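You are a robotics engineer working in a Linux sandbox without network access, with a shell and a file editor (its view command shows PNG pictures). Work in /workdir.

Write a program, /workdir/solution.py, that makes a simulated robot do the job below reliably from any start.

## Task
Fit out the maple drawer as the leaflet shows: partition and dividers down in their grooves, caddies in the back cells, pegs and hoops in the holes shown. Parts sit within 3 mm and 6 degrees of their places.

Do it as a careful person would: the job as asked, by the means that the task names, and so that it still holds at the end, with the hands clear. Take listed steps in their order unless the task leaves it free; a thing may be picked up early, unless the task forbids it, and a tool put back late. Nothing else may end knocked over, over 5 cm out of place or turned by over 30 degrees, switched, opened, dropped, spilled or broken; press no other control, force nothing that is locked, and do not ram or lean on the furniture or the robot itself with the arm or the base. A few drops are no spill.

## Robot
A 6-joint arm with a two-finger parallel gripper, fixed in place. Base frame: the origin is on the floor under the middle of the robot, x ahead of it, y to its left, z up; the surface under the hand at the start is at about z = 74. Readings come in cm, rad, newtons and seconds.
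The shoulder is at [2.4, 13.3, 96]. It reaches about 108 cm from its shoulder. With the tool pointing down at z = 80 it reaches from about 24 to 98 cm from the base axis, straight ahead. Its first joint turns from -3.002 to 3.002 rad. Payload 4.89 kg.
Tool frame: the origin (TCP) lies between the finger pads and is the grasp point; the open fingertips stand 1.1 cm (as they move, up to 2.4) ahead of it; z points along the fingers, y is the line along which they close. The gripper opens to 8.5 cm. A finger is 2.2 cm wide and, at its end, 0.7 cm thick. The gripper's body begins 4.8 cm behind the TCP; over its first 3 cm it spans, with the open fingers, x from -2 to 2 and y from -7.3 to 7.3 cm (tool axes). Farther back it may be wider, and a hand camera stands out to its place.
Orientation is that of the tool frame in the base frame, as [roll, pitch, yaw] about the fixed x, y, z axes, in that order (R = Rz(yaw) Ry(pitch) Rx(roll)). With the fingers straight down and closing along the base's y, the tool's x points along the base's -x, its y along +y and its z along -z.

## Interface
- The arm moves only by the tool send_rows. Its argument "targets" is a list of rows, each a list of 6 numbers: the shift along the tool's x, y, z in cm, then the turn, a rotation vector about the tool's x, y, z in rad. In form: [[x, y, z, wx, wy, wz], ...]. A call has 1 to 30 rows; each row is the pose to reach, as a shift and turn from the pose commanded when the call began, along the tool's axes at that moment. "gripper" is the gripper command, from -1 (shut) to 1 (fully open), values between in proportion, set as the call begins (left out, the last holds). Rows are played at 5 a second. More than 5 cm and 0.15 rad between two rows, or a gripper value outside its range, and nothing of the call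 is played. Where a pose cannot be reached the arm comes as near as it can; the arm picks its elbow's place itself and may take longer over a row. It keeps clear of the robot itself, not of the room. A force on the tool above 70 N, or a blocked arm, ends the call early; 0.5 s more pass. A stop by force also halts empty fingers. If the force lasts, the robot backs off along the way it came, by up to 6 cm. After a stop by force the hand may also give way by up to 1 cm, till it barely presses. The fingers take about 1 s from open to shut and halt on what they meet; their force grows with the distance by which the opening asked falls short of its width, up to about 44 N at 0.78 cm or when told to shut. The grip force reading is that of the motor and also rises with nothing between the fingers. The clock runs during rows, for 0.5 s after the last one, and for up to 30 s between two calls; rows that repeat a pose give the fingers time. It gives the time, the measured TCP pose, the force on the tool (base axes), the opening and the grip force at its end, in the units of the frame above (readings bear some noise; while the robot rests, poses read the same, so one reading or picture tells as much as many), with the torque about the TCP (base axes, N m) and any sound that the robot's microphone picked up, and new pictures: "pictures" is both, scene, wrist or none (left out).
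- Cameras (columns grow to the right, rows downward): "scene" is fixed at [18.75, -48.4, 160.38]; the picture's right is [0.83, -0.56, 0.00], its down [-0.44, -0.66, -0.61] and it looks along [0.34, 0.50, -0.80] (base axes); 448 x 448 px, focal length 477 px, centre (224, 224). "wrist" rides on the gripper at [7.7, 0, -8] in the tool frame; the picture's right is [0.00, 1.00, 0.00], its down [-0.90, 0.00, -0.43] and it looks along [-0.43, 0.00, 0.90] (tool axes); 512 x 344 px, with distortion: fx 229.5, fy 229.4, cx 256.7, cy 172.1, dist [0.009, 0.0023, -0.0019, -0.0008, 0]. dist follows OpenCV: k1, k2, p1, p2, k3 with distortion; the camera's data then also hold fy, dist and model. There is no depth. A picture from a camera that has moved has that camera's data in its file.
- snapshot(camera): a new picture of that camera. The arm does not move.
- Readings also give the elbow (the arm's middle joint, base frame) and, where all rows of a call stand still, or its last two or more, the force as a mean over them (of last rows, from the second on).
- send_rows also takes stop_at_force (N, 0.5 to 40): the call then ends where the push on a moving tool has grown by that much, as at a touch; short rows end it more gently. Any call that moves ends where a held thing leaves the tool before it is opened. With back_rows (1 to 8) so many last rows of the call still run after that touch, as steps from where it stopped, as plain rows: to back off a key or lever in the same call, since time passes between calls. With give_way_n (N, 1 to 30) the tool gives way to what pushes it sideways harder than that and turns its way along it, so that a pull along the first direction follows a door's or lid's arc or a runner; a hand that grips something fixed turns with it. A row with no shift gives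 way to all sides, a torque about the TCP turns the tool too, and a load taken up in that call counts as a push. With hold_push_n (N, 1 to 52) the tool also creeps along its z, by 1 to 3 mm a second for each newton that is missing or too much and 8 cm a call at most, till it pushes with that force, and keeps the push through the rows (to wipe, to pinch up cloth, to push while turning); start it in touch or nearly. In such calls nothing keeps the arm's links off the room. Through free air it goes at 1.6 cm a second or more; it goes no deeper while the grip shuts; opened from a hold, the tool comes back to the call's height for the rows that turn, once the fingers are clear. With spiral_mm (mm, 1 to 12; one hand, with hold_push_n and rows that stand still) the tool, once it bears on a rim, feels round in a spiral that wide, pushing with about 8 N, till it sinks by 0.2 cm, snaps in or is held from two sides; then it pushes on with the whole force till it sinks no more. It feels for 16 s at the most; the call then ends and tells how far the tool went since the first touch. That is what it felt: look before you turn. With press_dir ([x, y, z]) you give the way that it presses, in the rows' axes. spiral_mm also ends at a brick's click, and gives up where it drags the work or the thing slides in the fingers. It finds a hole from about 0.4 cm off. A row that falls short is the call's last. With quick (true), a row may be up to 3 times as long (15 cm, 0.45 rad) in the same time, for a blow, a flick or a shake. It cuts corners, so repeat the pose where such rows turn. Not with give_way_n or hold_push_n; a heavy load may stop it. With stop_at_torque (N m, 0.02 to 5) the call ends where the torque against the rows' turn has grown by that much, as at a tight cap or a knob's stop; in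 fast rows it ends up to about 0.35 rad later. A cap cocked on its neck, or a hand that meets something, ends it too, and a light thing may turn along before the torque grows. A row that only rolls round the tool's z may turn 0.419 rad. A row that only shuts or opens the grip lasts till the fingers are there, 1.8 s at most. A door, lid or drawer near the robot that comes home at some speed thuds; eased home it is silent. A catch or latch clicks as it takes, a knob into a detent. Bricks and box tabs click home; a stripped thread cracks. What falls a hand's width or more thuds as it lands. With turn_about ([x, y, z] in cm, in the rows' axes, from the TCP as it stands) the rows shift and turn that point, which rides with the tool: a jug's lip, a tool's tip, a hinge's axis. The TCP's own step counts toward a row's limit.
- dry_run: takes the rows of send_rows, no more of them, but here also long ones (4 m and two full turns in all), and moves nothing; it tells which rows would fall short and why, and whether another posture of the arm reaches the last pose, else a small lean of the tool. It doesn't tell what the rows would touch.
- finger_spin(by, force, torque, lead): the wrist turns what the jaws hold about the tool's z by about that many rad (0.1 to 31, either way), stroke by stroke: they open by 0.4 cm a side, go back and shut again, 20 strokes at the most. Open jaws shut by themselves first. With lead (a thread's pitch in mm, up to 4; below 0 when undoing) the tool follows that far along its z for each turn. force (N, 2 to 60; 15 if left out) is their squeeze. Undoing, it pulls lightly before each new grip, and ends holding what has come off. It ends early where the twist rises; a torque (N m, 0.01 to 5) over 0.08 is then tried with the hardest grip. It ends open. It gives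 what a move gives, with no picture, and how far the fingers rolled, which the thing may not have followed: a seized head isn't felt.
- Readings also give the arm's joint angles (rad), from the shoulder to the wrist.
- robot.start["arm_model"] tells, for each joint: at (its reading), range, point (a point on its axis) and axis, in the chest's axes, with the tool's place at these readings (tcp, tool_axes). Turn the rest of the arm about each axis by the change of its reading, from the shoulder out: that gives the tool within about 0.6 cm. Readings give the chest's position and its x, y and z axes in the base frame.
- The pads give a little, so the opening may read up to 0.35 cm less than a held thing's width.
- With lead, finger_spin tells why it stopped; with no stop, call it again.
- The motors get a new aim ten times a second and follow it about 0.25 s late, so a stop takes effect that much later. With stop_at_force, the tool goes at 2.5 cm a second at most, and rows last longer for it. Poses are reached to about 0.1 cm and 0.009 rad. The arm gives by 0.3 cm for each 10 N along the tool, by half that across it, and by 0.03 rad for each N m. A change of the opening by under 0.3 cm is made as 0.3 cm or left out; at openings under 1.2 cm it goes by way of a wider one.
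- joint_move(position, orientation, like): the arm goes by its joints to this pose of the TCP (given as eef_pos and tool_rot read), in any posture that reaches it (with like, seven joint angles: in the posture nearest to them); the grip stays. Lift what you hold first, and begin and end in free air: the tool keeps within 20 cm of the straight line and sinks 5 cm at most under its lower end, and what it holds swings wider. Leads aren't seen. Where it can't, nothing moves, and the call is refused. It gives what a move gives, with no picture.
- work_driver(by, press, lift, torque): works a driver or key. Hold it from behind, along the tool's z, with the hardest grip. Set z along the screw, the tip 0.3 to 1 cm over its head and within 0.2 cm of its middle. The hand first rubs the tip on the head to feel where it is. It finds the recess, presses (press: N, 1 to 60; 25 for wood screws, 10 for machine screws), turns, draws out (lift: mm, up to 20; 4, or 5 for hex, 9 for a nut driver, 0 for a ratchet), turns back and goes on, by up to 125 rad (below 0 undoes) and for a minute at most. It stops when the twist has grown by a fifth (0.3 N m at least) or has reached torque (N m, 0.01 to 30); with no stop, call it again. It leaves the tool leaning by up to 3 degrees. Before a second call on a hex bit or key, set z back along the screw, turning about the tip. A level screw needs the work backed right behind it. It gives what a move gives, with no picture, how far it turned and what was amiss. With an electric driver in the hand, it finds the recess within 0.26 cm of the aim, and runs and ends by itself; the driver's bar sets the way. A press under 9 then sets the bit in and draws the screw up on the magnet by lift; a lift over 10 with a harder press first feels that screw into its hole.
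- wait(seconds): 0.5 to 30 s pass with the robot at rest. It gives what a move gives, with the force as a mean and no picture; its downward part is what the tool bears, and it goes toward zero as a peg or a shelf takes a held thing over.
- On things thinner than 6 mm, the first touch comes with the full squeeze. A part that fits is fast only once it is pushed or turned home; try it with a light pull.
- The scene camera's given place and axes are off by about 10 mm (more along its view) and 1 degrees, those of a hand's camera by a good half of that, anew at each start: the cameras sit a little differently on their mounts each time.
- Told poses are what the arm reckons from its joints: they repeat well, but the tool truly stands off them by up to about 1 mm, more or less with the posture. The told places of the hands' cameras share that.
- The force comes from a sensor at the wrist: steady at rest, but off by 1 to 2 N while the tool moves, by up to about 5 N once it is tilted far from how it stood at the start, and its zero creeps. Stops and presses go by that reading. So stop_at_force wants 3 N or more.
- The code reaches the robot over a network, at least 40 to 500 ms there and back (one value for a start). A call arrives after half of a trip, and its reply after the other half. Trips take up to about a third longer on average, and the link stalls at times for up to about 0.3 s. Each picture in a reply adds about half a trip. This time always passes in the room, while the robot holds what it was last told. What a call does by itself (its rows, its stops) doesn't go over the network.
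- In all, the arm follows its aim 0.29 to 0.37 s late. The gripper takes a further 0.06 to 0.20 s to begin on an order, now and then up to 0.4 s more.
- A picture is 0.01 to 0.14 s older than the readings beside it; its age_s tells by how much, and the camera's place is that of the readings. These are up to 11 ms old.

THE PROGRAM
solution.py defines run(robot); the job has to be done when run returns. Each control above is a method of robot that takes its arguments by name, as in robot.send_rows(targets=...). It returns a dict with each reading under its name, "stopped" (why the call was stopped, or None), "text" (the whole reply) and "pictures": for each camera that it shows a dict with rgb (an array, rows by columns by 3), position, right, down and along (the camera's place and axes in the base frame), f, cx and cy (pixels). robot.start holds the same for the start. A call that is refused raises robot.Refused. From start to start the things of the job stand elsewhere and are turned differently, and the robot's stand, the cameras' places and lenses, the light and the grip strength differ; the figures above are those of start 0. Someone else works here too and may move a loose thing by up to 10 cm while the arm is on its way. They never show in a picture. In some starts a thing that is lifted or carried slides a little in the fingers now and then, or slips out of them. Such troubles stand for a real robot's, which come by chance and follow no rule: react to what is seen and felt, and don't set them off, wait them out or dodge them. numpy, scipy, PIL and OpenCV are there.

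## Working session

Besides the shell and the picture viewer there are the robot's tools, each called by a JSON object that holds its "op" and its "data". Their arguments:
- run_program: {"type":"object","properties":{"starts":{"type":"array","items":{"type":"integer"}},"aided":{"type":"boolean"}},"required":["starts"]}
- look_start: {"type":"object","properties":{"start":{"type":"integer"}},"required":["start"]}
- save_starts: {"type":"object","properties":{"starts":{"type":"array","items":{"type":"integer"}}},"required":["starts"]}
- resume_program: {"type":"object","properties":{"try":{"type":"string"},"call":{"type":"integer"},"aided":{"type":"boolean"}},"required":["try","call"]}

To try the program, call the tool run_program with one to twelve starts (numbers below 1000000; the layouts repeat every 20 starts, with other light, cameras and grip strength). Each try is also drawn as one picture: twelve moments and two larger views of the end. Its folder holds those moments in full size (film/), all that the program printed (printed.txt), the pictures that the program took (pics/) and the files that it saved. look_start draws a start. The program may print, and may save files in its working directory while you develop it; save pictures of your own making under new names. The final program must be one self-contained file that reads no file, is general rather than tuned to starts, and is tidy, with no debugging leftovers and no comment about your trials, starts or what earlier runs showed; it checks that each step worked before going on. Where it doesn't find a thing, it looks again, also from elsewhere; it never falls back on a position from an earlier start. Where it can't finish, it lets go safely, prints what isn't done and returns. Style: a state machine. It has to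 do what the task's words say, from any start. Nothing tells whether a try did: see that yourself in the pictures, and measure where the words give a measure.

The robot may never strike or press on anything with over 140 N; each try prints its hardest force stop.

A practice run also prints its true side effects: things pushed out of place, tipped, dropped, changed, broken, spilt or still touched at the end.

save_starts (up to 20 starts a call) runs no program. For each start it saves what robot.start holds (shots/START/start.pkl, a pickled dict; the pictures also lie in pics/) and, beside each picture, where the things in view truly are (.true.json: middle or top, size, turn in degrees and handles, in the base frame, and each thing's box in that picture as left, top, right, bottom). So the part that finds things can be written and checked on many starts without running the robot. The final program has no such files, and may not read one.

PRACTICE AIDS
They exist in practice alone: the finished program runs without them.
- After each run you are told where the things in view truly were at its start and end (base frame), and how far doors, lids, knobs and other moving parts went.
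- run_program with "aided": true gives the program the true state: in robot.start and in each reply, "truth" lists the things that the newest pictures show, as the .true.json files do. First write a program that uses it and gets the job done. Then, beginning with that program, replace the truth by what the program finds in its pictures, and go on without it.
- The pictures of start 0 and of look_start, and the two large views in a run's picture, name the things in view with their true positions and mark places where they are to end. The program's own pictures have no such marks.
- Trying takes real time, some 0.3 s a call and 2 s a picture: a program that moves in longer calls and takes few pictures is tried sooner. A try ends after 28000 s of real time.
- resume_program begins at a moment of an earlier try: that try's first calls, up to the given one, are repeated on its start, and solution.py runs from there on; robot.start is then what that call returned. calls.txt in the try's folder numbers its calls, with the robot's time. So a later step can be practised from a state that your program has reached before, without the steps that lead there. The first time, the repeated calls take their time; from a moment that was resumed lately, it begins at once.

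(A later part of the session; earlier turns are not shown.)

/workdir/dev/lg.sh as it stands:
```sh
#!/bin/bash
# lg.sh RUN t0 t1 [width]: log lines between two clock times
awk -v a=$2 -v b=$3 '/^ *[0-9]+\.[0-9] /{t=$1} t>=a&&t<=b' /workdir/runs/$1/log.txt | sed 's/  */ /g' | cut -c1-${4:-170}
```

```bash
cd /workdir; cat src/g_world.py
```

```text
# ------------------------------------------------------------------------------ the parts and their places

Grip = collections.namedtuple("Grip", "tool width cost")
Slot = collections.namedtuple("Slot", "kind pose name")
X, Y, Z = np.eye(3)
BOTH_WAYS = [Frame(), level(0, 0, 0, np.pi)]
WIRE = 0.6


def grips(point, closing, width, depths, swings, shifts=(0.0,), approach=-Z, cost=0.0):
    """Tool poses in a part's frame: the fingertips pass the point by a depth, swung about the closing line."""
    found = []
    for depth, swing, shift, side in itertools.product(depths, mirrored(*swings) + [0], shifts, (1, -1)):
        y, z = side * closing, turn(swing * closing) @ approach
        x = cross(y, z)
        place = point + shift * cross(y, approach) + (depth - tip_reach(width)) * z
        found.append(Grip(Frame(place, np.c_[x, y, z]), width,
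                          cost + abs(swing) + 1.5 * (depths[0] - depth) + 0.3 * abs(shift - shifts[0])))
    return found


def board_grips(thickness, shift):
    return grips([0, 0, -1.0], Y, thickness, (1.4, 0.5), (0.35, 0.7), (shift, -2.2, 2.2, -6.8, 6.8))


def board_rescues(shape):
    """Grips for a fallen board: across its height from either face, and by its faces at any edge."""
    (length, thickness, height), found = np.round(shape.size, 1), []
    shifts = [0, *mirrored(2.2, 6.8, length / 2 - 2)]
    for side in (-1, 1):
        found += grips(shape.middle + side * (0.4 - thickness / 2) * -Y, Z, height, (0.25, 0.05, -0.15, -0.35),
                       (0.2, 0.35, 0.5), shifts, -side * Y, 1.0)
        found += grips(shape.middle + side * (height / 2 - 1) * Z, Y, thickness, (1.4, 0.5), (0.35, 0.7, 1.0),
                       shifts, -side * Z, 1.0)
        found += grips(shape.middle + side * (length / 2 - 1) * X, Y, thickness, (1.4,), (0.35, 0.7),
                       mirrored(1.2), -side * X, 1.0)
    return found


def hoop_grips(rolls):
    return [grip for roll in rolls for grip in grips([0, 0, 0], turn(roll * X) @ Y, 1.43, (1.35, 0.6), (0.3, 0.6),
                                                     approach=turn(roll * X) @ -Z, cost=abs(roll))]


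def body_grips(point, closing, width, depths, approaches, shifts=(0.0,)):
    return [grip for approach in approaches
            for grip in grips(point, closing, width, depths, (0.25, 0.5), shifts, approach, 1.0)]


class Kind:
    """A sort of thing.

    colour: its mean and spread beside the table's; rise: how high over the table it rests as supplied;
    holds: grips for putting it in; rescues: further grips for a fallen one; turns: the ways round it fits;
    lies: the ways it can be laid down; entry: how far over its goal it meets its place;
    play: the yaw that its place allows; wobble: its roll in the fingers.
    """

    def __init__(self, shape, colour, rise=0.0, holds=(), rescues=(), turns=BOTH_WAYS, lies=QUARTER_TURNS[1:3],
                 entry=6.1, play=0.0035, wobble=0.001):
        self.shape, self.colour, self.turns, self.lies = shape, colour, turns, lies
        self.entry, self.play, self.wobble = entry, play, wobble
        self.stances = [(np.eye(3), rise)] + [(QUARTER_TURNS[3], 0.06)] * (shape is PEG)
        self.grips = sorted(holds, key=lambda grip: grip.cost)
        self.all_grips = sorted([*holds, *rescues], key=lambda grip: grip.cost)
        self.sames = turns if shape is PEG else [Frame()]

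    def squared(self, pose):
        """A round thing that leans is taken to be turned about its own z so that its y is level."""
        if self.shape is not PEG or abs(pose.R[2, 2]) > 0.99:
            return pose
        return pose @ level(0, 0, 0, np.arctan2(-pose.R[2, 1], -pose.R[2, 0]))

    def rested(self, pose):
        """The nearest pose in which the thing rests."""
        pose = self.squared(pose)
        axes, rise = max(self.stances, key=lambda stance: stance[0][2] @ pose.R[2])
        x, y, _ = pose(self.shape.middle)
        return level(x, y, TABLE_Z + rise, Frame(R=pose.R @ axes.T).yaw) @ self.shape.lying(axes)


PARTITIONS = Kind(PARTITION, ((0.43, -0.16, -0.7), (0.07, 0.12, 0.45)), 0.8, board_grips(1.2, 0),
                  board_rescues(PARTITION), [Frame()])
LONGS = Kind(LONG_DIVIDER, ((0.36, -0.16, -0.1), (0.08, 0.09, 0.45)), 0.8, board_grips(0.8, 0),
             board_rescues(LONG_DIVIDER))
CROSSES = Kind(CROSS_DIVIDER, ((0.58, -0.31, -0.42), (0.08, 0.11, 0.4)), 0.8, board_grips(0.8, 1.3),
               board_rescues(CROSS_DIVIDER))
CADDIES = Kind(CADDY, ((0.14, 0.1, -0.6), (0.055, 0.06, 0.55)), 0.0,
               grips([0, 0, -0.9], Y, 1.2, (1.1, 0.5), (0.3, 0.6, 0.85))
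               + grips([0, 0, -0.9], X, 3.4, (0.9, 0.5), (0.3, 0.6, 0.85), cost=2.0),
               body_grips([0, 0, -0.9], Y, 1.2, (0.9, 0), (X, -X))
               + body_grips([0, 0, -0.9], X, 3.4, (1.0, 0.4), (Y, -Y))
               + body_grips([0, 0, -5.5], X, 5.26, (0.5, -0.7), (Z, Y, -Y))
               + body_grips([0, 0, -5.5], Y, 7.26, (0.3, -0.6), (Z, X, -X))
               + [grip for side in (-1, 1) for point, closing, width, approach, shifts in (
                   ([0, 3.5 * side, -5.5], X, 5.26, Y, [0]), ([0, 3.5 * side, -5.5], Z, 3.8, Y, [0]),
                   ([2.5 * side, 0, -5.5], Z, 3.8, X, mirrored(1.9)))
                  for grip in body_grips(point, closing, width, (1.5, 0.7), [-side * approach], shifts)],
               lies=QUARTER_TURNS[:5], play=0.02)
HOOPS = Kind(HOOP, ((0.19, 0.1, -0.43), (0.045, 0.055, 0.33)), 0.6,
             hoop_grips((0, -0.3, 0.3, -0.6, 0.6, -0.9, 0.9))
             + [grip for side in (-1, 1) for grip in grips([6.45 * side, 0, -2.6], X, WIRE, (0.7, 0.3, 0.05, -0.2),
                                                           (0.4, 0.7, 0.85, 0.95, 1.05, 1.15), cost=3.0)],
             hoop_grips(mirrored(1.2, 1.57, 1.9, 2.3, 2.7, 3.1))
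             + [grip for side, z in itertools.product((-6.45, 6.45), (-3, -5.4))
                for grip in body_grips([side, 0, z], X, WIRE, (1.0, 0.5), (Y, -Y))]
             + [grip for x in (-4.2, 4.2) for grip in body_grips([x, 0, 0], Z, WIRE, (1.0, 0.5), (Y, -Y))],
             entry=0.9, play=0.007, wobble=0.01)
PEGS = Kind(PEG, ((0.44, -0.17, -0.62), (0.08, 0.1, 0.35)), 0.0,
            grips([0, 0, -1.3], Y, 1.97, (0.8,), (0.25, 0.5))
            + grips([0, 0, -2.0], Y, 1.97, (0.6, 0.35, 0.15), (0.5, 0.8, 0.95, 1.1, 1.25), cost=0.5)
            + grips([0, 0, -1.0], Y, 1.97, (0.5, 0.2), (0.25, 0.5), cost=2.5),
            body_grips([0, 0, -3.5], Y, 1.97, (0.8, 0.45), [X], (0, *mirrored(1.5, 2.7)))
            + body_grips([0, 0, -5.5], Y, 1.97, (0.8,), [Z])
            + [grip for skew, roll in itertools.product((0, *mirrored(0.11, 0.22)), (0, 0.13))
               for grip in grips(PEG.middle, turn(roll * Z) @ turn(skew * X) @ Z, 7.25, (0.7, 0.45), (),
                                 (0, *mirrored(0.3, 0.6)), turn(roll * Z) @ X, 3.0 + 5 * abs(skew))],
            [level(0, 0, 0, yaw) for yaw in np.arange(24) * np.pi / 12], QUARTER_TURNS[::3], entry=0.9, play=1.0)
FIXTURES = [Kind(LEAFLET, ((0.19, 0.06, 0.3), (0.06, 0.06, 0.28))),
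            Kind(HOOP_BOARD, ((0.23, -0.14, 0.38), (0.04, 0.05, 0.2)))]
BOARDS = [PARTITIONS, LONGS, CROSSES]

# The leaflet's steps in their order, in the drawer's frame.
SLOTS = ([Slot(PARTITIONS, level(0, 9.645, 5.0), "partition")]
         + [Slot(LONGS, level(0, y, 4.6), "long divider") for y in (16.5, 22.905)]
         + [Slot(CROSSES, level(x, 19.73, 4.6, np.pi / 2), "cross divider") for x in (4.4, -4.4)]
         + [Slot(CADDIES, level(8.65, y, 6.4, np.pi / 2), "caddy") for y in (13.17, 19.7, 26.17)]
         + [Slot(HOOPS, level(x, 0, 7.25, np.pi / 2), "hoop") for x in (10, 6, 2)]
         + [Slot(PEGS, level(x, y, 6.6), "peg") for x in (-2, -10) for y in (6.45, -2.15)])
# Flat tops of the drawer's walls.
RIMS = [level(0, -9.7, RIM), level(0, 29.8, RIM), level(13.26, 10, RIM, np.pi / 2)]
STOCK = collections.Counter(FIXTURES + [slot.kind for slot in SLOTS])


class Part:
    """A thing that has been found. One that lies askew keeps its pictures, as one alone does not place it."""

    def __init__(self, kind, pose, views=()):
        self.kind, self.shape, self.pose, self.views, self.slot = kind, kind.shape, pose, list(views), None

    @property
    def askew(self):
        return bool(self.views)

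    @property
    def middle(self):
        return self.pose(self.shape.middle)


# ------------------------------------------------------------------------------ what is known of the table

SEEN = 0.48
# The least edge support and colour share for a thing to be worth another look, and to count as found.
# The second pair is for fallen things, whose faces may be lit differently.
LIKELY, PLAIN = [(0.36, 0.5), (0.55, -0.3)], [(SEEN, 0.05), (0.66, -0.25)]
RESTING = np.array([0.5, 0.5, 0.03, 0.003, 0.003, 0.1])
ASKEW = np.array([0.5, 0.5, 0.5, 0.1, 0.1, 0.1])
SEATED = np.array([0.2, 0.06, 0.1, 0.002, 0.002, 0.003])
# Ways a part can slip in the fingers: how much less likely that is than a slide downward, its spread along the
# tool's x and z and about its y, and the shifts, slides and swings to start from.
SLIPS = [(0.03, (0.1, 0.02, 0.003), (-0.6, -0.3, 0.3, 0.6), [0], [0]),
         (0.0, (0.1, 0.15, 0.003), [0], np.arange(0.3, 2.5, 0.2), [0]),
         (0.08, (0.3, 0.4, 0.05), [0], np.arange(-0.5, 2.1, 0.5), np.arange(-0.4, 0.41, 0.1))]


def along(axes, spread):
    """A spread of shifts and turns, given along other axes."""
    return np.sqrt(np.reshape(spread, (2, 3)) ** 2 @ axes ** 2).ravel()


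def nearest(poses, pose):
    """The one of the poses that is most like a given one."""
    return max(poses, key=lambda other: np.sum(other.R * pose.R) - 0.1 * norm(other.p - pose.p))


def solid_of(things):
    return sum((shape.solid.placed(pose) for shape, pose in things), Solid())


class Obstacles:
    """The table and the things on it."""

    def __init__(self, things, floor=TABLE_Z):
        self.solid, self.floor = solid_of(things), floor
        self.skin = np.concatenate([pose(shape.skin) for shape, pose in things] + [np.zeros((1, 3))])

    def gap(self, shape, pose):
        """About how far a shape at this pose stays from everything."""
        points, skin = pose(shape.skin), pose.local(self.skin)
        skin = skin[(np.abs(skin - shape.middle) < shape.size / 2 + 1.5).all(1)]
        low = points[points[:, 2] < TABLE_Z + 11]
        near = self.solid.near(pose(shape.middle), norm(shape.size) / 2)
        return min(shape.solid.distance(skin).min(initial=9), near.distance(low).min(initial=9),
                   points[:, 2].min() - self.floor)

    @staticmethod
    def cells(points):
        return tuple(np.clip(points[:, :2] + 100.5, 0, 259).astype(int).T)

    def heights(self):
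        heights = np.full((260, 260), TABLE_Z, np.float32)
        np.maximum.at(heights, self.cells(self.skin), self.skin[:, 2])
        return ndimage.maximum_filter(heights, 5)

    def rise(self, points):
        """How far these points have to go up to be over everything."""
        return (self.heights[self.cells(points)] - points[:, 2]).max()


class World:
    """The things found so far.

    lost: where one of a kind went missing; berths: where the boards and hoops stood at first;
    failures: the places and widths of the grips tried on fallen parts since a part was last put down.
    """

    def __init__(self):
        self.lens, self.drawer, self.table, self.rack = Lens(), None, None, None
        self.parts, self.lost, self.berths, self.failures = [], {}, [], []

    def things(self, without=None):
        things = [(DRAWER, self.drawer), (RACK, self.rack)]
        things += [(part.shape, part.pose) for part in self.parts if part is not without]
        return [(shape, pose) for shape, pose in things if pose]

    def screen(self, without=None):
        return solid_of(self.things(without))

    def missing(self, kind):
        return STOCK[kind] - sum(part.kind is kind for part in self.parts)

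    def empty_slots(self):
        return [slot for slot in SLOTS if all(part.slot is not slot for part in self.parts)]

    def next_slot(self, part):
        return part.slot or next(slot for slot in self.empty_slots() if slot.kind is part.kind)

    def in_drawer(self, part):
        return (np.abs(self.drawer.local(part.middle) - DRAWER.middle) < DRAWER.size / 2)[:2].all()

    def without(self, parts):
        other = copy.copy(self)
        other.parts = [part for part in self.parts if part not in parts]
        return other

    def goals(self, slot):
        return [self.drawer @ slot.pose @ way for way in slot.kind.turns]

    def seated(self, pose, slot):
        """Whether a pose is that of a slot. A peg is told by its middle, as its two ends look much alike."""
        goal = nearest(self.goals(slot), pose)
        if slot.kind is PEGS:
            return norm(pose(PEG.middle) - goal(PEG.middle)) < 0.55 and abs(pose.R[2, 2]) > 0.996
        return norm(pose.p - goal.p) < 0.35 and norm(goal.step_to(pose)[3:]) < 0.08

    def seat(self, part, slot):
        part.slot, part.pose, part.views = slot, nearest(self.goals(slot), part.pose), []

    def forget(self, part):
        self.parts.remove(part)
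        self.lost[part.kind] = part.middle

    def track_drawer(self, views):
        """Follow the drawer, and the parts in it; False if the pictures show that it is not where it was."""
        screen = solid_of(self.things()[1:])
        pose = fit_edges(views, DRAWER, self.drawer, [0.5, 0.5, 0, 0, 0, 0.03], (6, 3, 2), screen)
        matches = [match_holes(view, pose, 0.25) for view in views]
        hits, by_holes = edge_hits(views, DRAWER, pose, screen), sum(len(match.holes) for match in matches) >= 8
        log("   drawer edges", self.drawer.step_to(pose)[[0, 1, 5]] * [1, 1, 1000], "sup %.2f n %d" % (edge_support(views, DRAWER, pose, screen), len(hits)), [len(m.holes) for m in matches], pose.step_to(fit_holes(matches, pose))[[0, 1, 5]] * [1, 1, 1000] if by_holes else "")  #dev
        if len(hits) > 40 and hits.mean() < 0.4:
            return False
        if by_holes or len(hits) > 40:
            self.move_drawer(fit_holes(matches, pose) if by_holes else pose)
        return True

    def move_drawer(self, pose):
        for part in self.parts:
            if part.slot:
                part.pose = pose @ self.drawer.inverse() @ part.pose
        self.drawer = pose

    def find_drawer(self, views):
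        pose = best_drawer(views, [pose for view in views for pose, _ in grid_guesses(view)])
        if pose:
            self.move_drawer(pose)
        return bool(pose) and self.track_drawer(views)

    def track(self, part, views, earlier=(), least=0.42):
        """Follow a part in new pictures, with the help of earlier ones; False if they show that it has gone."""
        screen = self.screen(part)
        spread = ASKEW if part.askew else along(part.pose.R, RESTING)
        pose = fit_edges([*(part.views or earlier), *views], part.shape, part.pose, spread, (7, 4, 2), screen)
        hits, colour = edge_hits(views, part.shape, pose, screen), colour_share(views, part.kind, pose, screen)
        log("   track", nm(part), "sup %.2f col %.2f n %d" % (hits.sum() / max(len(hits), 1), colour, len(hits)), "step", pose.p - part.pose.p, "%.3f" % norm(part.pose.step_to(pose)[3:]), "err", terr(part, pose))  #dev
        if len(hits) < 35:
            return True
        if hits.mean() < least - 0.1 * (colour > 0.5):
            return False
        part.pose = part.kind.squared(pose)
        if part.askew:
            part.views = (part.views + views)[-6:]
            self.brought_to_rest(part)
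        return True

    def fit_seated(self, part, slot, views):
        return fit_edges(views, part.shape, nearest(self.goals(slot), part.pose), SEATED, (5, 3, 2), self.screen(part))

    def sits(self, part, slot, views):
        """Whether the pictures show a part in a slot. Several of them also tell whether it is all the way down."""
        screen, pose = self.screen(part), self.fit_seated(part, slot, views)
        support, colour = edge_support(views, part.shape, pose, screen), colour_share(views, part.kind, pose, screen)
        log("   sits", nm(part), "sup %.2f col %.2f" % (support, colour), (self.drawer @ slot.pose).local(pose.p))  #dev
        if len(views) > 1:
            other = fit_edges(views, part.shape, pose.raised(0.5), ASKEW, (5, 3, 2), screen)
            log("     or", "sup %.2f" % edge_support(views, part.shape, other, screen), pose.step_to(other))  #dev
            if not self.seated(other, slot) and edge_support(views, part.shape, other, screen) > support + 0.15:
                return False
        return support > 0.33 and colour > -0.85

    def in_sight(self, part, views):
        return len(edge_hits(views, part.shape, part.pose, self.screen(part))) > 60

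    def confirm(self, part, views):
        if not self.in_sight(part, views):
            return True
        return self.sits(part, part.slot, views) if part.slot else self.track(part, views)

    def update(self, views, around=None):
        """Check what the pictures should show and look for what is missing; only around a point if one is given.

        Fallen things are looked for only near where they went missing, since other things may look like them.
        """
        if not self.track_drawer(views):
            self.find_drawer(views)
        near = [part for part in self.parts
                if around is None or part.shape.solid.distance(part.pose.local(around))[0] < 20]
        for part in [part for part in near if not self.confirm(part, views)]:
            self.forget(part)
        for kind in (3 if around is None else 2) * list(STOCK):
            if self.missing(kind):
                self.find(kind, views, around, False)
            self.find_rack()
        for kind, point in list(self.lost.items()):
            if self.missing(kind) and kind not in FIXTURES:
                self.find(kind, views, point, True)
        for slot in self.empty_slots():
            part = Part(slot.kind, self.goals(slot)[0])
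            if self.missing(slot.kind) and self.in_sight(part, views) and self.sits(part, slot, views):
                self.seat(part, slot)
                self.parts.append(part)

    def find_rack(self):
        """The rack is told by the five boards that stand in it."""
        boards = [part for part in self.parts if part.kind in BOARDS and not part.slot]
        if not self.rack and len(boards) == 5:
            yaw = np.angle(np.sum([np.exp(2j * part.pose.yaw) for part in boards])) / 2
            self.rack = level(*np.mean([part.middle[:2] for part in boards], 0), TABLE_Z, yaw)
            self.berths += [(part.shape, self.rack @ level(0, 4.2 * round(self.rack.local(part.middle)[1] / 4.2), 0.8))
                            for part in boards]

    def supported(self, part):
        """Whether a part is over the table and rests on it or on other things."""
        return self.table.holds(part.middle) and abs(Obstacles(self.things()).gap(part.shape, part.pose)) < 0.9

    def find(self, kind, views, around, askew):
        """Add the missing things of a kind that the pictures show, the plainest first."""
        search = Search([Clues(view, self.things()) for view in views], kind, askew)
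        cloud = self.table.cloud(around, np.inf if kind in FIXTURES else 112)
        found = list(filter(None, (self.polished(search, views, pose) for pose in search.candidates(cloud))))
        while found and self.missing(kind):
            screen = self.screen()
            found = [part for part in found if np.mean(screen.distance(part.pose(kind.shape.probes[0])) < 0) < 0.15
                     and (kind in FIXTURES or self.supported(part))]
            merits = np.reshape([(edge_support(views, kind.shape, part.pose, screen),
                                  colour_share(views, kind, part.pose, screen)) for part in found], (-1, 2))
            log("  find", nm(Part(kind, None)), askew, *["%.2f,%.2f/%.1f" % (*m, norm(terr(p, p.pose))) + "*" * int(p.askew) for m, p in sorted(zip(merits, found), key=lambda e: -e[0] @ [1, .4])[:4]])  #dev
            likely, plain = (merits @ [1, 0.4] * (merits[:, None] > least[:1 + askew]).all(2).any(1)
                             for least in (LIKELY, PLAIN))
            if not plain.any():
                if askew and likely.any():
                    self.lost[kind] = found[likely.argmax()].middle
                return
            part = found.pop(plain.argmax())
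            slots = [slot for slot in self.empty_slots() if slot.kind is kind and self.seated(part.pose, slot)]
            if slots:
                self.seat(part, slots[0])
            self.parts.append(part)

    def polished(self, search, views, pose):
        """A guess as a part, fitted to the edges and turned the right way round."""
        kind, shape, screen = search.kind, search.shape, self.screen()

        def fitted(start, spread, reaches=(3, 2)):
            return fit_edges(views, shape, start, spread, reaches, screen)

        def evidence(other):
            return (edge_hits(views, shape, other, screen) - 0.4).sum() + 2 * other.R[2, 2]

        pose = fitted(pose, ASKEW if search.fallen else along(pose.R, RESTING))
        if edge_support(views, shape, pose, screen) < 0.7 * SEEN:
            return None
        pose = max((fitted(pose @ shape.turned(axes), ASKEW) for axes in HALF_TURNS), key=evidence)
        for _ in range(3 * search.fallen):
            steps = RANDOM.normal(size=(4, 6)) * np.r_[0.4, 0.4, 0.4, 0.7 / shape.radii]
            starts = [(pose @ shape.turned(turn(step[3:]))).shifted(step[:3]) for step in steps]
            pose = max([pose] + [fitted(start, 2 * ASKEW, (7, 4, 3, 2)) for start in starts], key=evidence)
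        return self.brought_to_rest(Part(kind, kind.squared(pose), views))

    def brought_to_rest(self, part):
        """Take a part that seems askew to rest as usual, if its pictures bear that out nearly as well."""
        screen, pose = self.screen(part), part.kind.rested(part.pose)
        pose = fit_edges(part.views, part.shape, pose, along(pose.R, RESTING), (3, 2), screen)
        loose, resting = (edge_support(part.views, part.shape, other, screen) for other in (part.pose, pose))
        if resting > loose - 0.1:
            part.pose, part.views = pose, []
        return part

    def track_held(self, part, view, loose):
        """Follow a part in the fingers, where it may have slid, and swung too if it is loose."""
        hold, screen = view.tool.inverse() @ part.pose, self.screen(part)

        def fitted(shift, slide, swing, slack):
            start = (view.tool.nudged([shift, 0, 0, 0, swing, 0]) @ hold).raised(-slide)
            spread = along(hold.R, [slack[0], 0.15, slack[1], part.kind.wobble, slack[2], part.kind.wobble])
            pose = fit_edges([view], part.shape, start, spread, (5, 3, 2), screen)
            crosswise = edge_hits([view], part.shape, pose, screen, 0.7)
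            merit = edge_support([view], part.shape, pose, screen) + (crosswise.sum() + 0.8) / (len(crosswise) + 2)
            return merit / 2, pose

        best = firm = fitted(0, 0, 0, (0.15, 0.15, 0.03) if loose else (0.02, 0.02, 0.003))
        notes = [best]  #dev
        for doubt, slack, *starts in SLIPS[:2 + loose]:
            merit, pose = max((fitted(*start, slack) for start in itertools.product(*starts)), key=lambda fit: fit[0])
            notes.append((merit, pose))  #dev
            merit -= doubt + np.clip(0.16 * norm(pose(part.shape.foot) - firm[1](part.shape.foot)), 0.085, 0.24)
            if merit > best[0]:
                best = merit, pose
        log("   held", nm(part), *["%s%.2f %s" % ("*" * (p is best[1]), s, ((view.tool.inverse() @ p @ hold.inverse()).step_to(Frame()) * [-1, -1, -1, -1000, -1000, -1000])[[0, 1, 2, 4]]) for s, p in notes], "err", terr(part, best[1]))  #dev
        self.notes = notes  #dev
        if best[0] > 0.27:
            part.pose = best[1]
```

```bash
cd /workdir; dev/lg.sh 021_start142 280 800 170 | grep -v "sits\| or sup\|track board\|track leaflet" | cut -c1-170 | head -190
```

```text
 286.0 centre caddy [70.98 12.58 82.9 ] w 1.2
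 286.0 release caddy [70.98 12.58 82.9 ] w 1.2
 drawer edges [ 0.01 -0. 1.21] sup 0.82 n 215 [12] [-0.01 0. -0.96]
 289.9 choose caddy [70.96 12.58 90.39] w 2.16
 chose 0
 chose 1 [ 51.05 -40.89 77.67] [ 0. -0. 1.] True [ 65.76 -42.36 77.69] [-0. -0. 1.] True
 289.9 approach caddy [70.96 12.58 90.39] w 2.16
 plan cost 0.29 grip [0. 0. 0.38] lean 0.00 open 3.2 roll -0.90
 track caddy sup 0.71 col 0.86 n 317 step [ 0.04 0.03 -0.01] 0.003 err [-0.01 -0.05 -0.04]
 295.3 grasp caddy [ 51.16 -40.93 88.26] w 3.16
 at pick [ 0.04 0.03 0.09 -2.3 1.54 5.93] 
 track caddy sup 0.72 col 0.68 n 270 step [ 0.03 -0.01 0.01] 0.003 err [ 0.02 -0.06 -0.02]
 closed 1.2 step [ 0.01 0.02 0.08 -0. 0. 0. ]
 302.5 carry caddy [ 51.11 -40.89 81.74] w 1.2
 DROPPED caddy [62.93 -4.84 93.46] 8 15
 LOSE [62.93 -4.84 93.46] None None
 311.1 search caddy [62.93 -4.84 93.46] w 0.0
 drawer edges [ 0.03 -0.02 -0.8 ] sup 0.91 n 1261 [14, 23, 22, 23] [-0.01 -0.02 0.34]
 track hoop sup 0.29 col -0.35 n 612 step [ 0.3 0.01 -0. ] 0.020 err [ 0.27 -0.1 -0.07]
 track hoop sup 0.69 col 0.97 n 637 step [-0.03 0.01 0.02] 0.002 err [-0.06 -0.09 -0.04]
 track hoop sup 0.66 col 0.98 n 631 step [-0.01 0.04 0.02] 0.003 err [-0.04 -0.09 -0.03]
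 track peg sup 0.80 col 0.86 n 176 step [ 0.01 -0.03 0.01] 0.000 err [-0.03 -0.09 -0.07]
 find hoop False 0.36,0.97/0.9
 find hoop False 0.37,0.98/0.9
 find caddy True 0.57,0.32/3.5*
 find hoop True
 330.7 choose caddy [65.38 -7.76 98.94] w 0.0
 chose 0
 chose 1 [ 64.87 -22.82 80.84] [0.01 0.75 0.66] True [ 65.76 -42.36 77.69] [-0. -0. 1.] True
 330.7 approach caddy [65.38 -7.76 98.94] w 0.0
 plan cost 6.39 grip [0. 0.51 0.75] lean 0.55 open 5.4 roll 2.57
 track caddy sup 0.43 col 0.60 n 190 step [-0.07 0.07 -0.03] 0.018 err [2.52 0.49 2.3 ]
 349.2 grasp caddy [ 71.12 -21.64 89.75] w 5.36
 at pick [ 0.1 -0.02 1.4 2.29 2.98 -2.14] stopped in row 5: the force on the tool changed by as much a
 track caddy sup 0.37 col 0.29 n 246 step [-0.01 -0.01 0. ] 0.005 err [2.53 0.48 2.29]
 LOSE [ 71.77 -21.3 90.87] None None
 355.9 search caddy [ 71.77 -21.3 90.87] w 5.36
 drawer edges [0. 0.03 0.78] sup 0.86 n 1142 [24, 3, 18, 14] [-0.01 -0.01 -1.5 ]
 track caddy sup 0.72 col 0.67 n 1142 step [-0.01 0.03 0.02] 0.001 err [-0.06 -0.13 0.01]
 track hoop sup 0.66 col 0.93 n 962 step [0.01 0. 0.01] 0.002 err [-0.06 -0.09 -0.03]
 track hoop sup 0.69 col 0.98 n 892 step [-0.01 -0. 0.01] 0.001 err [-0.05 -0.1 -0.02]
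 track peg sup 0.84 col 0.89 n 271 step [-0.03 0.01 0.01] 0.001 err [-0.07 -0.12 -0.07]
 track peg sup 0.84 col 0.93 n 274 step [0. 0.02 0.02] 0.001 err [-0.04 -0.1 -0.06]
 find hoop False 0.40,0.93/0.9
 find hoop False 0.41,0.94/0.9
 find caddy True 0.77,0.42/0.1* 0.58,0.41/3.4*
 find hoop True 0.67,0.96/0.2*
 374.6 choose caddy [ 65.51 -27.19 102.69] w 5.36
 chose 0
 chose 1 [ 65.74 -42.33 77.71] [-0. -0. 1.] True
 374.6 approach caddy [ 65.51 -27.19 102.69] w 5.36
 plan cost 0.31 grip [0. 0. 0.38] lean 0.00 open 3.2 roll -0.74
 track caddy sup 0.70 col 0.78 n 318 step [ 0.03 0.01 -0. ] 0.002 err [-0.03 -0.12 0.01]
 396.1 grasp caddy [ 65.76 -42.34 88.32] w 3.16
 at pick [ 0.02 0.03 0. 0.16 -2.21 -0.65] 
 track caddy sup 0.79 col 0.71 n 270 step [ 0.01 -0.01 -0. ] 0.003 err [-0.02 -0.12 0.01]
 closed 1.2 step [ 0. 0.02 0. -0. -0. -0. ]
 403.5 carry caddy [ 65.79 -42.36 81.83] w 1.2
 410.0 align caddy [70.69 19.21 93.93] w 1.2
 held caddy *0.70 [0. 0.06 0.01 0.1 ] 0.71 [ 0.02 0.06 -0. -1.17] 0.71 [-0.06 0.04 0.15 -0.27] err [-0.05 -0.11 0.01]
 drawer edges [-0.02 0.06 2.96] sup 0.88 n 182 [0] 
 off [ 0.16 0.03 -3.62] [2.34 3.57 3.6 ]
 held caddy *0.72 [-0.02 -0.02 -0.01 -1.66] 0.72 [-0.03 -0.02 -0.01 -1.03] 0.73 [-0.07 -0.03 0.09 -0.05] err [ 0.01 -0.12 0.02]
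 drawer edges [ 0. -0.03 -2.51] sup 0.80 n 159 [0] 
 off [ 0.16 -0.06 -0.03] [-6.33 5.57 -6.94]
 413.9 insert caddy [70.73 19.24 90.33] w 1.2
 down 0.06 [0.01 0. ] [0.4 0.7 0.6] [-0.1, 0.06, 0.01] stopped in row 16: the force on the tool changed b
 419.8 centre caddy [70.85 19.13 83.06] w 1.2
 419.8 release caddy [70.85 19.13 83.06] w 1.2
 drawer edges [-0.02 -0.02 -0.11] sup 0.84 n 188 [0] 
 423.8 choose caddy [70.81 19.13 90.57] w 2.16
 chose 0 [ 62.26 -23.39 78.39] [-0. -0.76 -0.65] True
 423.8 approach hoop [70.81 19.13 90.57] w 2.16
 plan cost 6.03 grip [0. 0.52 1.69] lean 0.03 open 2.5300000000000002 roll 0.99
 track hoop sup 0.60 col 0.99 n 249 step [ 0.01 -0.02 -0. ] 0.002 err [-0.07 -0.13 0.09]
 433.8 grasp hoop [ 67.77 -24.12 91.03] w 2.48
 at pick [ 0.04 0.06 -0.05 2.44 -1.36 -3.83] 
 track hoop sup 0.55 col 0.79 n 213 step [ 0.07 0.02 -0.12] 0.012 err [-0.04 -0.13 -0.02]
 closed 1.48 step [ 0.07 0.15 0.07 0.01 -0.01 -0. ]
 441.6 carry hoop [ 67.9 -24.18 84.48] w 1.48
 451.7 align hoop [ 66.55 -24.02 96.83] w 1.48
 held hoop *0.60 [ 0.07 -0.08 -0.03 -4.68] 0.62 [-0.02 -0.1 0.01 2.22] 0.59 [-0.01 -0.1 0.07 1.71] 0.62 [ 0.11 0.02 -0.41 -4.98] err [-0.02 -0.06 -0.12]
 drawer edges [ 0. 0.04 -0.69] sup 0.88 n 139 [0] 
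 off [ -0.11 0.05 -10.24] [ 0.28 -19.53 1.93]
 held hoop *0.64 [ 0.07 0.01 -0.05 -9.17] 0.65 [-0.06 -0.01 0.02 2.11] 0.69 [-0.04 0. 0.05 0.93] 0.64 [ 0.09 0. -0.07 -11.36] err [-0.08 -0.13 -0.07]
 drawer edges [-0.04 0.01 -1.01] sup 0.82 n 72 [1] 
 off [-0.07 0.08 -0. ] [-9.45 -4.92 1.3 ]
 held hoop *0.62 [ 0.02 -0.02 -0.03 -4.55] 0.71 [-0.05 -0.02 0. 2.32] 0.60 [-0.01 -0.02 0.07 -0.71] 0.64 [ 0.03 -0.02 -0.04 -5.05] err [-0.05 -0.15 -0.04]
 drawer edges [-0.04 0.03 -0.11] sup 0.83 n 69 [0] 
 off [-0.01 0.05 -0.03] [-1.57 -6.14 -0.01]
 459.4 insert hoop [ 66.41 -23.93 86.54] w 1.48
 down 0.09 [-0.06 -0.02] [-0.1 -0.5 -2.5] [0.07, 0.04, -0.01] stopped in row 5: the force on the tool changed by
 463.8 centre hoop [ 66.4 -23.92 84.5 ] w 1.48
 463.8 release hoop [ 66.4 -23.92 84.5 ] w 1.48
 drawer edges [ 0.03 -0.02 -1.39] sup 0.84 n 126 [8] [0.06 0.09 1.62]
 track hoop sup 0.56 col 0.85 n 205 step [-0.03 0.04 -0. ] 0.002 err [-0.06 -0.17 -0.07]
 467.9 choose hoop [ 68.52 -23.74 91.76] w 2.44
 chose 0 [ 62.26 -23.39 78.39] [-0. -0.76 -0.65] True
 467.9 approach hoop [ 68.52 -23.74 91.76] w 2.44
 plan cost 6.64 grip [0. 0.52 1.69] lean 0.30 open 2.5300000000000002 roll -2.08
 track hoop sup 0.58 col 0.83 n 217 step [-0.01 -0.01 -0. ] 0.001 err [-0.07 -0.18 -0.08]
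 471.9 grasp hoop [ 68.43 -24.13 90.63] w 2.44
 at pick [ 0.04 -0.01 0.03 -1.69 3.81 -2.63] 
 track hoop sup 0.56 col 0.58 n 181 step [-0.01 -0.02 -0.01] 0.004 err [-0.08 -0.19 -0.08]
 closed 1.48 step [ 0.06 0. 0.04 -0. 0. -0.01]
 479.4 carry hoop [ 66.48 -24.04 84.45] w 1.48
 483.1 align hoop [ 66.55 -24.11 94.17] w 1.48
 held hoop *0.62 [-0.01 -0.08 -0.03 -3.74] 0.63 [-0.09 -0.08 0.02 0.79] 0.61 [-0.09 -0.08 0.09 0.3 ] err [-0.06 -0.14 -0.05]
 drawer edges [ 0.03 -0.13 -1.61] sup 0.88 n 119 [0] 
 off [-0.12 0.05 -7.62] [-4.26 -9.87 -3.39]
 held hoop *0.63 [-0. -0.01 0. -1.29] 0.62 [-0.06 -0.01 0.03 1.83] 0.61 [-0.06 -0.01 0.09 1.79] err [-0.02 -0.1 -0.04]
 drawer edges [-0.08 0.03 1.69] sup 0.82 n 74 [1] 
 off [-0.04 0. -0.03] [-1.28 -4.58 3.47]
 487.3 insert hoop [ 66.46 -24.06 86.59] w 1.48
 down 0.00 [0.02 0.02] [ 0.1 -1. -1.6] [0.05, 0.02, 0.01] stopped in row 6: the force on the tool changed by
 491.3 centre hoop [ 66.49 -24.05 84.46] w 1.48
 491.3 release hoop [ 66.49 -24.05 84.46] w 1.48
 drawer edges [ 0. 0. -0.27] sup 0.83 n 128 [7] 
 track hoop sup 0.54 col 0.86 n 218 step [ 0.02 0.01 -0. ] 0.008 err [-0.02 -0.09 -0.07]
 495.4 choose hoop [ 68.63 -24.06 91.62] w 2.44
 chose 0 [ 62.26 -23.39 78.39] [-0. -0.76 -0.65] True
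 495.4 approach hoop [ 68.63 -24.06 91.62] w 2.44
 plan cost 6.56 grip [0. 0.52 1.69] lean 0.30 open 2.5300000000000002 roll -2.07
 track hoop sup 0.58 col 0.73 n 219 step [ 0.01 0.01 -0. ] 0.001 err [-0.01 -0.08 -0.08]
 499.4 grasp hoop [ 68.45 -24.19 90.66] w 2.44
 at pick [ 0.01 0.01 0.04 -2.79 2.47 1.23] 
 track hoop sup 0.65 col 0.47 n 186 step [-0.02 -0.02 -0.01] 0.002 err [-0.03 -0.09 -0.08]
 closed 1.48 step [ 0.03 0.03 0.05 -0. 0. -0. ]
 506.9 carry hoop [ 66.55 -24.08 84.33] w 1.48
 510.6 align hoop [ 66.58 -24.08 94.15] w 1.48
 held hoop *0.56 [-0.01 -0.07 -0.03 -2.89] 0.62 [-0.08 -0.08 0. 1.63] 0.54 [-0.07 -0.08 0.08 1.03] err [-0.07 -0.07 -0.18]
 drawer edges [ 0.03 -0.03 -1.74] sup 0.86 n 119 [0] 
 off [-0.14 -0. -7.58] [ -6.2 -15.07 -2.37]
 held hoop *0.66 [-0.01 -0.01 -0.04 -2.03] 0.65 [-0.09 -0.01 0.01 2.42] 0.63 [-0.08 -0.02 0.05 1.59] err [-0.05 -0.14 -0.15]
 drawer edges [-0.06 0.06 2.44] sup 0.85 n 70 [1] 
 off [ 0. 0.02 -0.02] [ 0.82 -3.6 -5.21]
 514.9 insert hoop [ 66.42 -24.12 86.55] w 1.48
 down -0.10 [ 0. -0.05] [ 0.4 0.1 -1.5] [0.0, 0.06, 0.02] stopped in row 6: the force on the tool changed by
 518.9 centre hoop [ 66.46 -24.14 84.33] w 1.48
 518.9 release hoop [ 66.46 -24.14 84.33] w 1.48
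 drawer edges [ 0.05 -0.05 -1.22] sup 0.84 n 125 [8] [0.05 0.07 3.51]
 track hoop sup 0.56 col 0.84 n 211 step [ 0.03 -0.07 -0. ] 0.003 err [-0. -0.18 -0.07]
 522.8 choose hoop [ 68.55 -24.09 91.52] w 2.44
 chose 0 [ 62.26 -23.39 78.39] [-0. -0.76 -0.65] True
 522.8 approach hoop [ 68.55 -24.09 91.52] w 2.44
 plan cost 6.57 grip [0. 0.52 1.69] lean 0.30 open 2.5300000000000002 roll -2.08
 track hoop sup 0.58 col 0.72 n 219 step [ 0.02 0.04 -0.01] 0.003 err [ 0.01 -0.14 -0.08]
 526.8 grasp hoop [ 68.41 -24.16 90.66] w 2.44
 at pick [ 0.03 0.03 -0. -0.71 2.51 3.67] 
 track hoop sup 0.57 col 0.54 n 184 step [-0.02 -0.03 -0.01] 0.002 err [-0. -0.16 -0.08]
 closed 1.48 step [ 0.07 0.05 0.01 -0. 0. 0. ]
 534.2 carry hoop [ 66.59 -24.11 84.41] w 1.48
 538.0 align hoop [ 66.47 -24.03 94.13] w 1.48
 held hoop *0.63 [-0. -0.07 -0.01 -1.42] 0.62 [-0.06 -0.07 0.02 1.69] 0.53 [-0.04 -0.07 0.12 0.36] err [-0.08 -0.07 -0.07]
 drawer edges [-0.06 -0.06 -5.34] sup 0.88 n 118 [0] 
 off [-0.03 -0.02 -7.59] [ -4.38 -15.64 -2.39]
 held hoop *0.69 [-0.01 -0.01 -0.01 -1.26] 0.63 [-0.07 -0.01 0.02 2.08] 0.63 [-0.07 -0.01 0.07 2.11] err [-0.03 -0.13 -0.03]
 drawer edges [-0.1 0.07 3.15] sup 0.81 n 72 [1] 
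 off [-0.02 -0. -0.04] [ 3.68 -3.37 0.59]
 542.2 insert hoop [ 66.44 -24.05 86.57] w 1.48
 down -0.01 [ 0. -0.06] [ 0.1 -0.3 -1.6] [0.05, 0.04, 0.02] stopped in row 6: the force on the tool changed by
 546.2 centre hoop [ 66.46 -24.08 84.42] w 1.48
 546.2 release hoop [ 66.46 -24.08 84.42] w 1.48
 drawer edges [ 0.09 -0.07 -1.07] sup 0.84 n 128 [7] 
 track hoop sup 0.53 col 0.68 n 213 step [ 0.03 -0.02 -0. ] 0.003 err [-0.1 -0.13 -0.08]
 550.3 choose hoop [ 68.58 -24.02 91.67] w 2.44
 chose 0 [ 62.26 -23.39 78.39] [-0. -0.76 -0.65] True
 550.3 approach hoop [ 68.58 -24.02 91.67] w 2.44
 plan cost 6.54 grip [0. 0.52 1.69] lean 0.30 open 2.5300000000000002 roll -2.08
 track hoop sup 0.54 col 0.78 n 217 step [ 0.03 0.01 -0. ] 0.001 err [-0.07 -0.12 -0.08]
 554.2 grasp hoop [ 68.47 -24.14 90.6 ] w 2.44
 at pick [ 0.04 0.02 0.03 1. -5.11 -0.11] 
 track hoop sup 0.60 col 0.22 n 184 step [-0.03 -0. -0. ] 0.002 err [-0.1 -0.11 -0.08]
 closed 1.48 step [ 0.04 0.05 0.04 0. -0.01 -0. ]
 561.6 carry hoop [ 66.6 -24.09 84.44] w 1.48
 565.4 align hoop [ 66.52 -24.02 94.19] w 1.48
 held hoop *0.59 [ 0.01 -0.1 0.01 1.98] 0.60 [-0. -0.1 0.01 2.45] 0.67 [ 0.02 -0.09 0.09 0.65] err [-0.03 -0.08 -0.07]
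 drawer edges [ 0.05 -0.03 -1.28] sup 0.85 n 120 [0] 
 off [-0.09 -0.04 -7.59] [ 2.41 -15.98 2.26]
 held hoop *0.67 [-0. 0.02 0.01 1.01] 0.65 [-0.04 0.02 0.03 3.03] 0.66 [0. 0.02 0.11 0.18] err [-0.05 -0.13 -0.08]
 drawer edges [-0.13 0.1 2.08] sup 0.85 n 70 [1] 
 off [0.01 0.01 0.01] [ 1.81 -2.09 -9.06]
 held hoop *0.65 [ 0. -0.03 -0.01 0.63] 0.62 [-0.03 -0.03 0.01 2.35] 0.60 [-0.02 -0.03 0.06 1.59] err [-0.03 -0.13 -0.1 ]
 drawer edges [ 0.02 -0.01 -1.69] sup 0.81 n 74 [1] 
 off [-0.01 0.01 0.03] [ 2.44 -2.7 -0.11]
 571.9 insert hoop [ 66.43 -24.07 86.57] w 1.48
 down -0.05 [0.07 0.01] [ 0. -0.8 -1.2] [0.15, 0.02, 0.0] stopped in row 6: the force on the tool changed by
 575.8 centre hoop [ 66.52 -24.02 84.45] w 1.48
 575.8 release hoop [ 66.52 -24.02 84.45] w 1.48
 drawer edges [ 0.04 -0.03 0.16] sup 0.84 n 126 [7] 
```

```bash
cd /workdir; dev/lg.sh 021_start142 740 1400 150 | grep -v "sits\| or sup\|track board\|track leaflet\|drawer edges\|^ track\|^ off\|^ held" | cut -c1-150 | head -170
```

```text
 746.9 choose hoop [ 68.57 -24.1 96.02] w 2.44
 chose 0
 chose 1 [ 62.26 -23.39 78.39] [-0. -0.76 -0.65] False
 chose 2 [ 62.26 -23.39 78.39] [-0. -0.76 -0.65] True
 746.9 approach caddy [ 68.57 -24.1 96.02] w 2.44
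 plan cost 7.33 grip [ 0.33 -4.1 -5.5 ] lean 0.84 open 5.8 roll 0.92
 758.9 grasp caddy [ 56.58 -21.13 86.97] w 5.75
 at pick [ 0.03 0.02 -0.03 0.23 -5.91 0.49] 
 closed 4.0 step [ 0.03 0.02 -0.05 -0. -0.01 0. ]
 766.8 carry caddy [ 60.87 -23.38 82.69] w 4.0
 773.7 set_aside caddy [ 55.42 -49.08 95.42] w 4.0
 aside -0.04 [1. 0. 0.01] [3.4 2.9 3.2] stopped in row 7: the force on the tool changed by
 808.4 choose caddy [ 56.13 -49.35 98.95] w 4.96
 chose 0
 chose 1 [ 56.84 -45.05 76.64] [ 1. 0. -0.01] True
 808.4 approach caddy [ 56.13 -49.35 98.95] w 4.96
 plan cost 4.96 grip [ 0.96 0. -0.05] lean 0.73 open 3.2 roll -0.16
 817.0 grasp caddy [ 51.04 -39.39 82.41] w 3.16
 at pick [-0. -0.05 0.02 -0.52 -0.11 0.29] 
 closed 1.2 step [-0. -0.06 0.02 -0. -0. 0. ]
 824.5 carry caddy [ 54.22 -42.44 77.6 ] w 1.2
 834.0 align caddy [70.96 26.5 94.98] w 1.2
 840.7 insert caddy [70.88 26.7 89.85] w 1.2
 down 0.22 [ 0.11 -0.02] [ 2.4 0.8 -0.2] [-0.02, 0.25, -0.17] stopped in row 16: the force on the tool changed b
 846.8 centre caddy [70.93 26.66 82.79] w 1.2
 846.8 release caddy [70.93 26.66 82.79] w 1.2
 850.9 choose caddy [70.85 32.31 87.69] w 2.2
 chose 0
 chose 1 [ 70.94 -24.09 79.07] [ 0. -0. 1.] True [ 75.95 -24.1 79.08] [ 0. -0. 1.] True
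 850.9 approach hoop [70.85 32.31 87.69] w 2.2
 plan cost 1.43 grip [0. 0. 1.02] lean 0.00 open 3.4299999999999997 roll -2.12
 856.5 grasp hoop [ 70.91 -24.1 90.42] w 3.4
 at pick [-0.03 -0.03 1.68 0.47 -2.62 -5.36] stopped in row 5: the force on the tool changed by as much a
 LOSE [ 70.94 -24.03 91.99] None None
 863.0 search hoop [ 70.94 -24.03 91.99] w 3.4
 find hoop False 0.70,0.88/0.1 0.40,0.95/1.0
 881.5 choose hoop [ 75.22 -22.87 101.02] w 3.4
 chose 0
 chose 1 [ 70.95 -24.09 79.02] [ 0. -0. 1.] True [ 75.94 -24.12 79.09] [ 0. -0. 1.] True
 881.5 approach hoop [ 75.22 -22.87 101.02] w 3.4
 plan cost 1.45 grip [0. 0. 1.02] lean 0.00 open 3.4299999999999997 roll 1.02
 888.3 grasp hoop [ 70.96 -24.05 90.27] w 3.4
 at pick [ 0.02 -0.01 0.01 0.96 3.79 -2.35] 
 closed 1.4 step [ 0.05 -0.02 0.02 -0. 0. -0. ]
 895.7 carry hoop [ 71.04 -24.13 83.76] w 1.4
 DROPPED hoop [ 70.55 -20.2 96.29] 0 6
 LOSE [ 70.55 -20.2 96.29] None None
 902.1 search hoop [ 70.55 -20.2 96.29] w 0.0
 find hoop False 0.72,0.93/0.1 0.37,0.94/1.0
 922.1 choose hoop [ 71.86 -28.35 98.91] w 0.0
 chose 0
 chose 1 [ 70.87 -24. 79.02] [-0. -0. 1.] True [ 75.96 -24.1 79.07] [ 0. -0.01 1. ] True
 922.1 approach hoop [ 71.86 -28.35 98.91] w 0.0
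 plan cost 1.55 grip [0. 0. 1.02] lean 0.00 open 3.4299999999999997 roll -2.12
 927.8 grasp hoop [ 70.86 -23.99 90.28] w 3.4
 at pick [ 0.03 0.03 -0.01 -1.35 4.12 1.65] 
 closed 1.4 step [ 0.04 0.01 0.01 -0. 0. -0.01]
 934.9 carry hoop [ 70.91 -24. 83.74] w 1.4
 939.9 align hoop [68.19 -0.49 95.89] w 1.4
 944.3 insert hoop [68.24 -0.47 86.62] w 1.4
 down -0.07 [ 0.07 -0.08] [1.4 0.6 0.1] [-0.09, 0.08, -0.02] stopped in row 6: the force on the tool changed by
 948.2 centre hoop [68.28 -0.6 84.44] w 1.4
 948.2 release hoop [68.28 -0.6 84.44] w 1.4
 952.1 choose hoop [68.23 -0.56 91.97] w 2.39
 chose 0
 chose 1 [ 75.96 -24.1 79.07] [ 0. -0.01 1. ] True
 952.1 approach hoop [68.23 -0.56 91.97] w 2.39
 plan cost 0.31 grip [0. 0. 1.02] lean 0.01 open 3.4299999999999997 roll -2.08
 956.3 grasp hoop [ 75.97 -24.11 90.24] w 3.4
 at pick [ 0.04 0.01 -0.02 4.16 -2.98 2.02] 
 closed 1.44 step [ 0.08 0.02 -0. 0. -0. -0. ]
 963.6 carry hoop [ 76. -24.02 83.78] w 1.44
 DROPPED hoop [ 70.04 -12.31 96.13] 2 6
 LOSE [ 70.04 -12.31 96.13] None None
 970.3 search hoop [ 70.04 -12.31 96.13] w 0.0
 find hoop False 0.41,0.90/1.0 0.33,0.38/19.6
 find hoop False 0.40,0.89/1.0 0.36,0.67/20.7
 find hoop True 0.69,0.93/0.1* 0.56,0.93/0.2*
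 988.9 choose hoop [ 76.35 -15.19 98.96] w 0.0
 chose 0
 chose 1 [ 64.89 -24.1 79.16] [ 0.01 -0.27 0.96] True
 988.9 approach hoop [ 76.35 -15.19 98.96] w 0.0
 plan cost 4.52 grip [0. 0.3 0.98] lean 0.58 open 2.5300000000000002 roll 0.88
1002.5 grasp hoop [ 59.82 -24.19 89.04] w 2.48
 at pick [ 0.03 0.01 -0.03 -1.32 -3.45 -3.48] 
 closed 1.48 step [ 0.06 0.02 -0.04 -0. -0.01 -0. ]
1009.8 carry hoop [ 62.97 -24.1 84.21] w 1.48
1014.7 align hoop [63.72 -0.56 97.72] w 1.48
1019.6 insert hoop [63.82 -0.6 87.39] w 1.48
 down -0.10 [0.06 0.03] [1.4 1.9 1.2] [-0.24, 0.27, -0.08] stopped in row 6: the force on the tool changed by
1024.1 centre hoop [63.89 -0.56 85.18] w 1.48
1024.1 release hoop [63.89 -0.56 85.18] w 1.48
1028.2 choose hoop [61.68 -0.63 92.38] w 2.44
 chose 0
 chose 1 [ 42.67 -15.89 77.63] [-0. 0. 1.] True [ 46.86 -29.4 77.64] [0. 0. 1.] True [ 87.51 -21.78 77.65] [-0. 0. 1.] True [ 76.15 -39.39 77.65] [-0.
1028.2 approach peg [61.68 -0.63 92.38] w 2.44
 plan cost 0.41 grip [0. 0. 0.25] lean 0.00 open 3.9699999999999998 roll 0.66
1032.7 grasp peg [ 42.65 -15.91 88.32] w 3.96
 at pick [ 0.05 0.01 0.05 -3.34 -3.01 -2.82] 
 closed 2.0 step [ 0.04 0.01 0.07 -0. -0. -0. ]
1040.1 carry peg [ 42.73 -15.92 81.82] w 2.0
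 DROPPED peg [60.21 5.85 92.82] 8 7
 LOSE [60.21 5.85 92.82] None None
1048.3 search peg [60.21 5.85 92.82] w 0.0
 find peg False 0.59,0.75/0.3*
1067.7 choose peg [59.24 -1.9 98.97] w 0.0
 chose 0
 chose 1 [60.24 7.29 79.23] [-0.04 -0.07 -1. ] False
 chose 2 [60.24 7.29 79.23] [-0.04 -0.07 -1. ] False
 chose 3 [60.24 7.29 79.23] [-0.04 -0.07 -1. ] False
 chose 4 [60.24 7.29 79.23] [-0.04 -0.07 -1. ] True
1067.7 approach hoop [59.24 -1.9 98.97] w 0.0
 plan cost 0.57 grip [0. 0. 1.02] lean 0.00 open 3.4299999999999997 roll -1.82
1090.3 grasp hoop [64.26 -0.55 90.95] w 3.4
 at pick [-0.02 0.04 0.04 1.16 0.32 3.22] 
 closed 1.44 step [-0.04 0.04 0.03 0. 0. 0. ]
1097.7 carry hoop [64.31 -0.56 84.54] w 1.44
1102.6 align hoop [ 75.99 -24.21 96.41] w 1.44
1107.0 insert hoop [ 75.97 -24.21 85.89] w 1.4
 down 0.06 [ 0.05 -0.02] [ 0.3 1.1 -0.4] [-0.14, 0.03, 0.0] stopped in row 6: the force on the tool changed by
1110.9 centre hoop [ 76.03 -24.15 83.85] w 1.4
1110.9 release hoop [ 76.03 -24.15 83.85] w 1.4
1115.2 choose hoop [ 76.01 -24.13 91.33] w 2.39
 chose 0
 chose 1 [60.24 7.29 79.23] [-0.04 -0.07 -1. ] False
 chose 2 [60.24 7.29 79.23] [-0.04 -0.07 -1. ] True
1115.2 approach peg [ 76.01 -24.13 91.33] w 2.39
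 plan cost 9.09 grip [-1.67 0. -7.11] lean 1.00 open 3.9699999999999998 roll 0.85
1139.2 grasp peg [59.76 0.44 86.15] w 3.92
 at pick [ 0.01 0.04 0.02 1.61 -0.72 0.36] 
 closed 2.0 step [ 0.05 0.03 -0.02 -0. 0.01 -0. ]
1148.1 carry peg [59.98 5.88 82.89] w 2.0
 LOSE [60.19 5.93 84.98] stopped in row 2: the held thing left the tool; the commanded pose is now the measured one None
1149.5 search peg [60.19 5.93 84.98] w 0.0
 find peg False 0.64,0.67/0.2*
1170.3 choose peg [62.82 3.73 99.86] w 0.0
 chose 0
 chose 1 [60.46 7.61 79.12] [ 0.07 0.04 -1. ] False
 chose 2 [60.46 7.61 79.12] [ 0.07 0.04 -1. ] True
1170.3 approach peg [62.82 3.73 99.86] w 0.0
 plan cost 4.04 grip [ 0. 0. -7.05] lean 0.08 open 3.0700000000000003 roll -1.71
1190.7 grasp peg [59.69 7.51 88.8 ] w 3.0
 at pick [-0.04 0.02 -0.03 0.29 4.02 -3.81] 
 closed 1.92 step [-0.04 0.03 -0.03 0.01 0. -0. ]
1198.4 carry peg [59.98 7.42 82.43] w 1.92
 LOSE [60.18 7.62 90.37] stopped in row 2: the held thing left the tool; the commanded pose is now the measured one None
1201.0 search peg [60.18 7.62 90.37] w 0.0
 find hoop False 0.47,0.38/0.8
 find peg False
 find hoop False 0.46,0.36/0.8
 find peg False
 find caddy True 0.40,0.25/10.4* 0.38,0.28/11.8* 0.46,0.07/1.4* 0.38,-0.15/10.4*
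 find hoop True 0.68,0.78/0.1*
 find peg True
1220.0 choose peg [63.71 10.61 99.78] w 0.0
 chose 0
 chose 1 [68.39 0.76 79.82] [-0.01 -0. 1. ] False
 chose 2 [68.39 0.76 79.82] [-0.01 -0. 1. ] True
1220.0 approach hoop [63.71 10.61 99.78] w 0.0
 plan cost 0.46 grip [0. 0. 1.02] lean 0.01 open 3.4299999999999997 roll 1.39
1244.2 grasp hoop [68.38 0.68 91. ] w 3.4
 at pick [-0. 0.06 0.02 0.53 1.12 -2.29] 
 closed 1.44 step [-0.01 0.09 0.04 0. 0. -0. ]
1251.4 carry hoop [68.35 0.72 84.57] w 1.44
1256.2 align hoop [ 71. -24.09 93.09] w 1.44
1260.8 insert hoop [ 70.95 -24.11 85.95] w 1.4
 down 0.89 [ 0.04 -0.05] [ 0.3 0. -1.4] [-0.2, -0.02, 0.0] stopped in row 4: the force on the tool changed by
 searched 0.85 [ 0.03 -0.09] [ 1.3 -0.6 2.7] [-0.12, -0.07, -0.05] 
 down 0.78 [ 0. -0.17] [ 0.1 -1.5 -0.3] [-0.19, -0.04, 0.02] stopped in row 3: the force on the tool changed by
 searched 0.45 [-0.14 -0.93] [ 0.42 -0.89 7.07] [-0.17, 0.06, -0.01] stopped in row 10: it sank and bears again, or is held from two sides;
```

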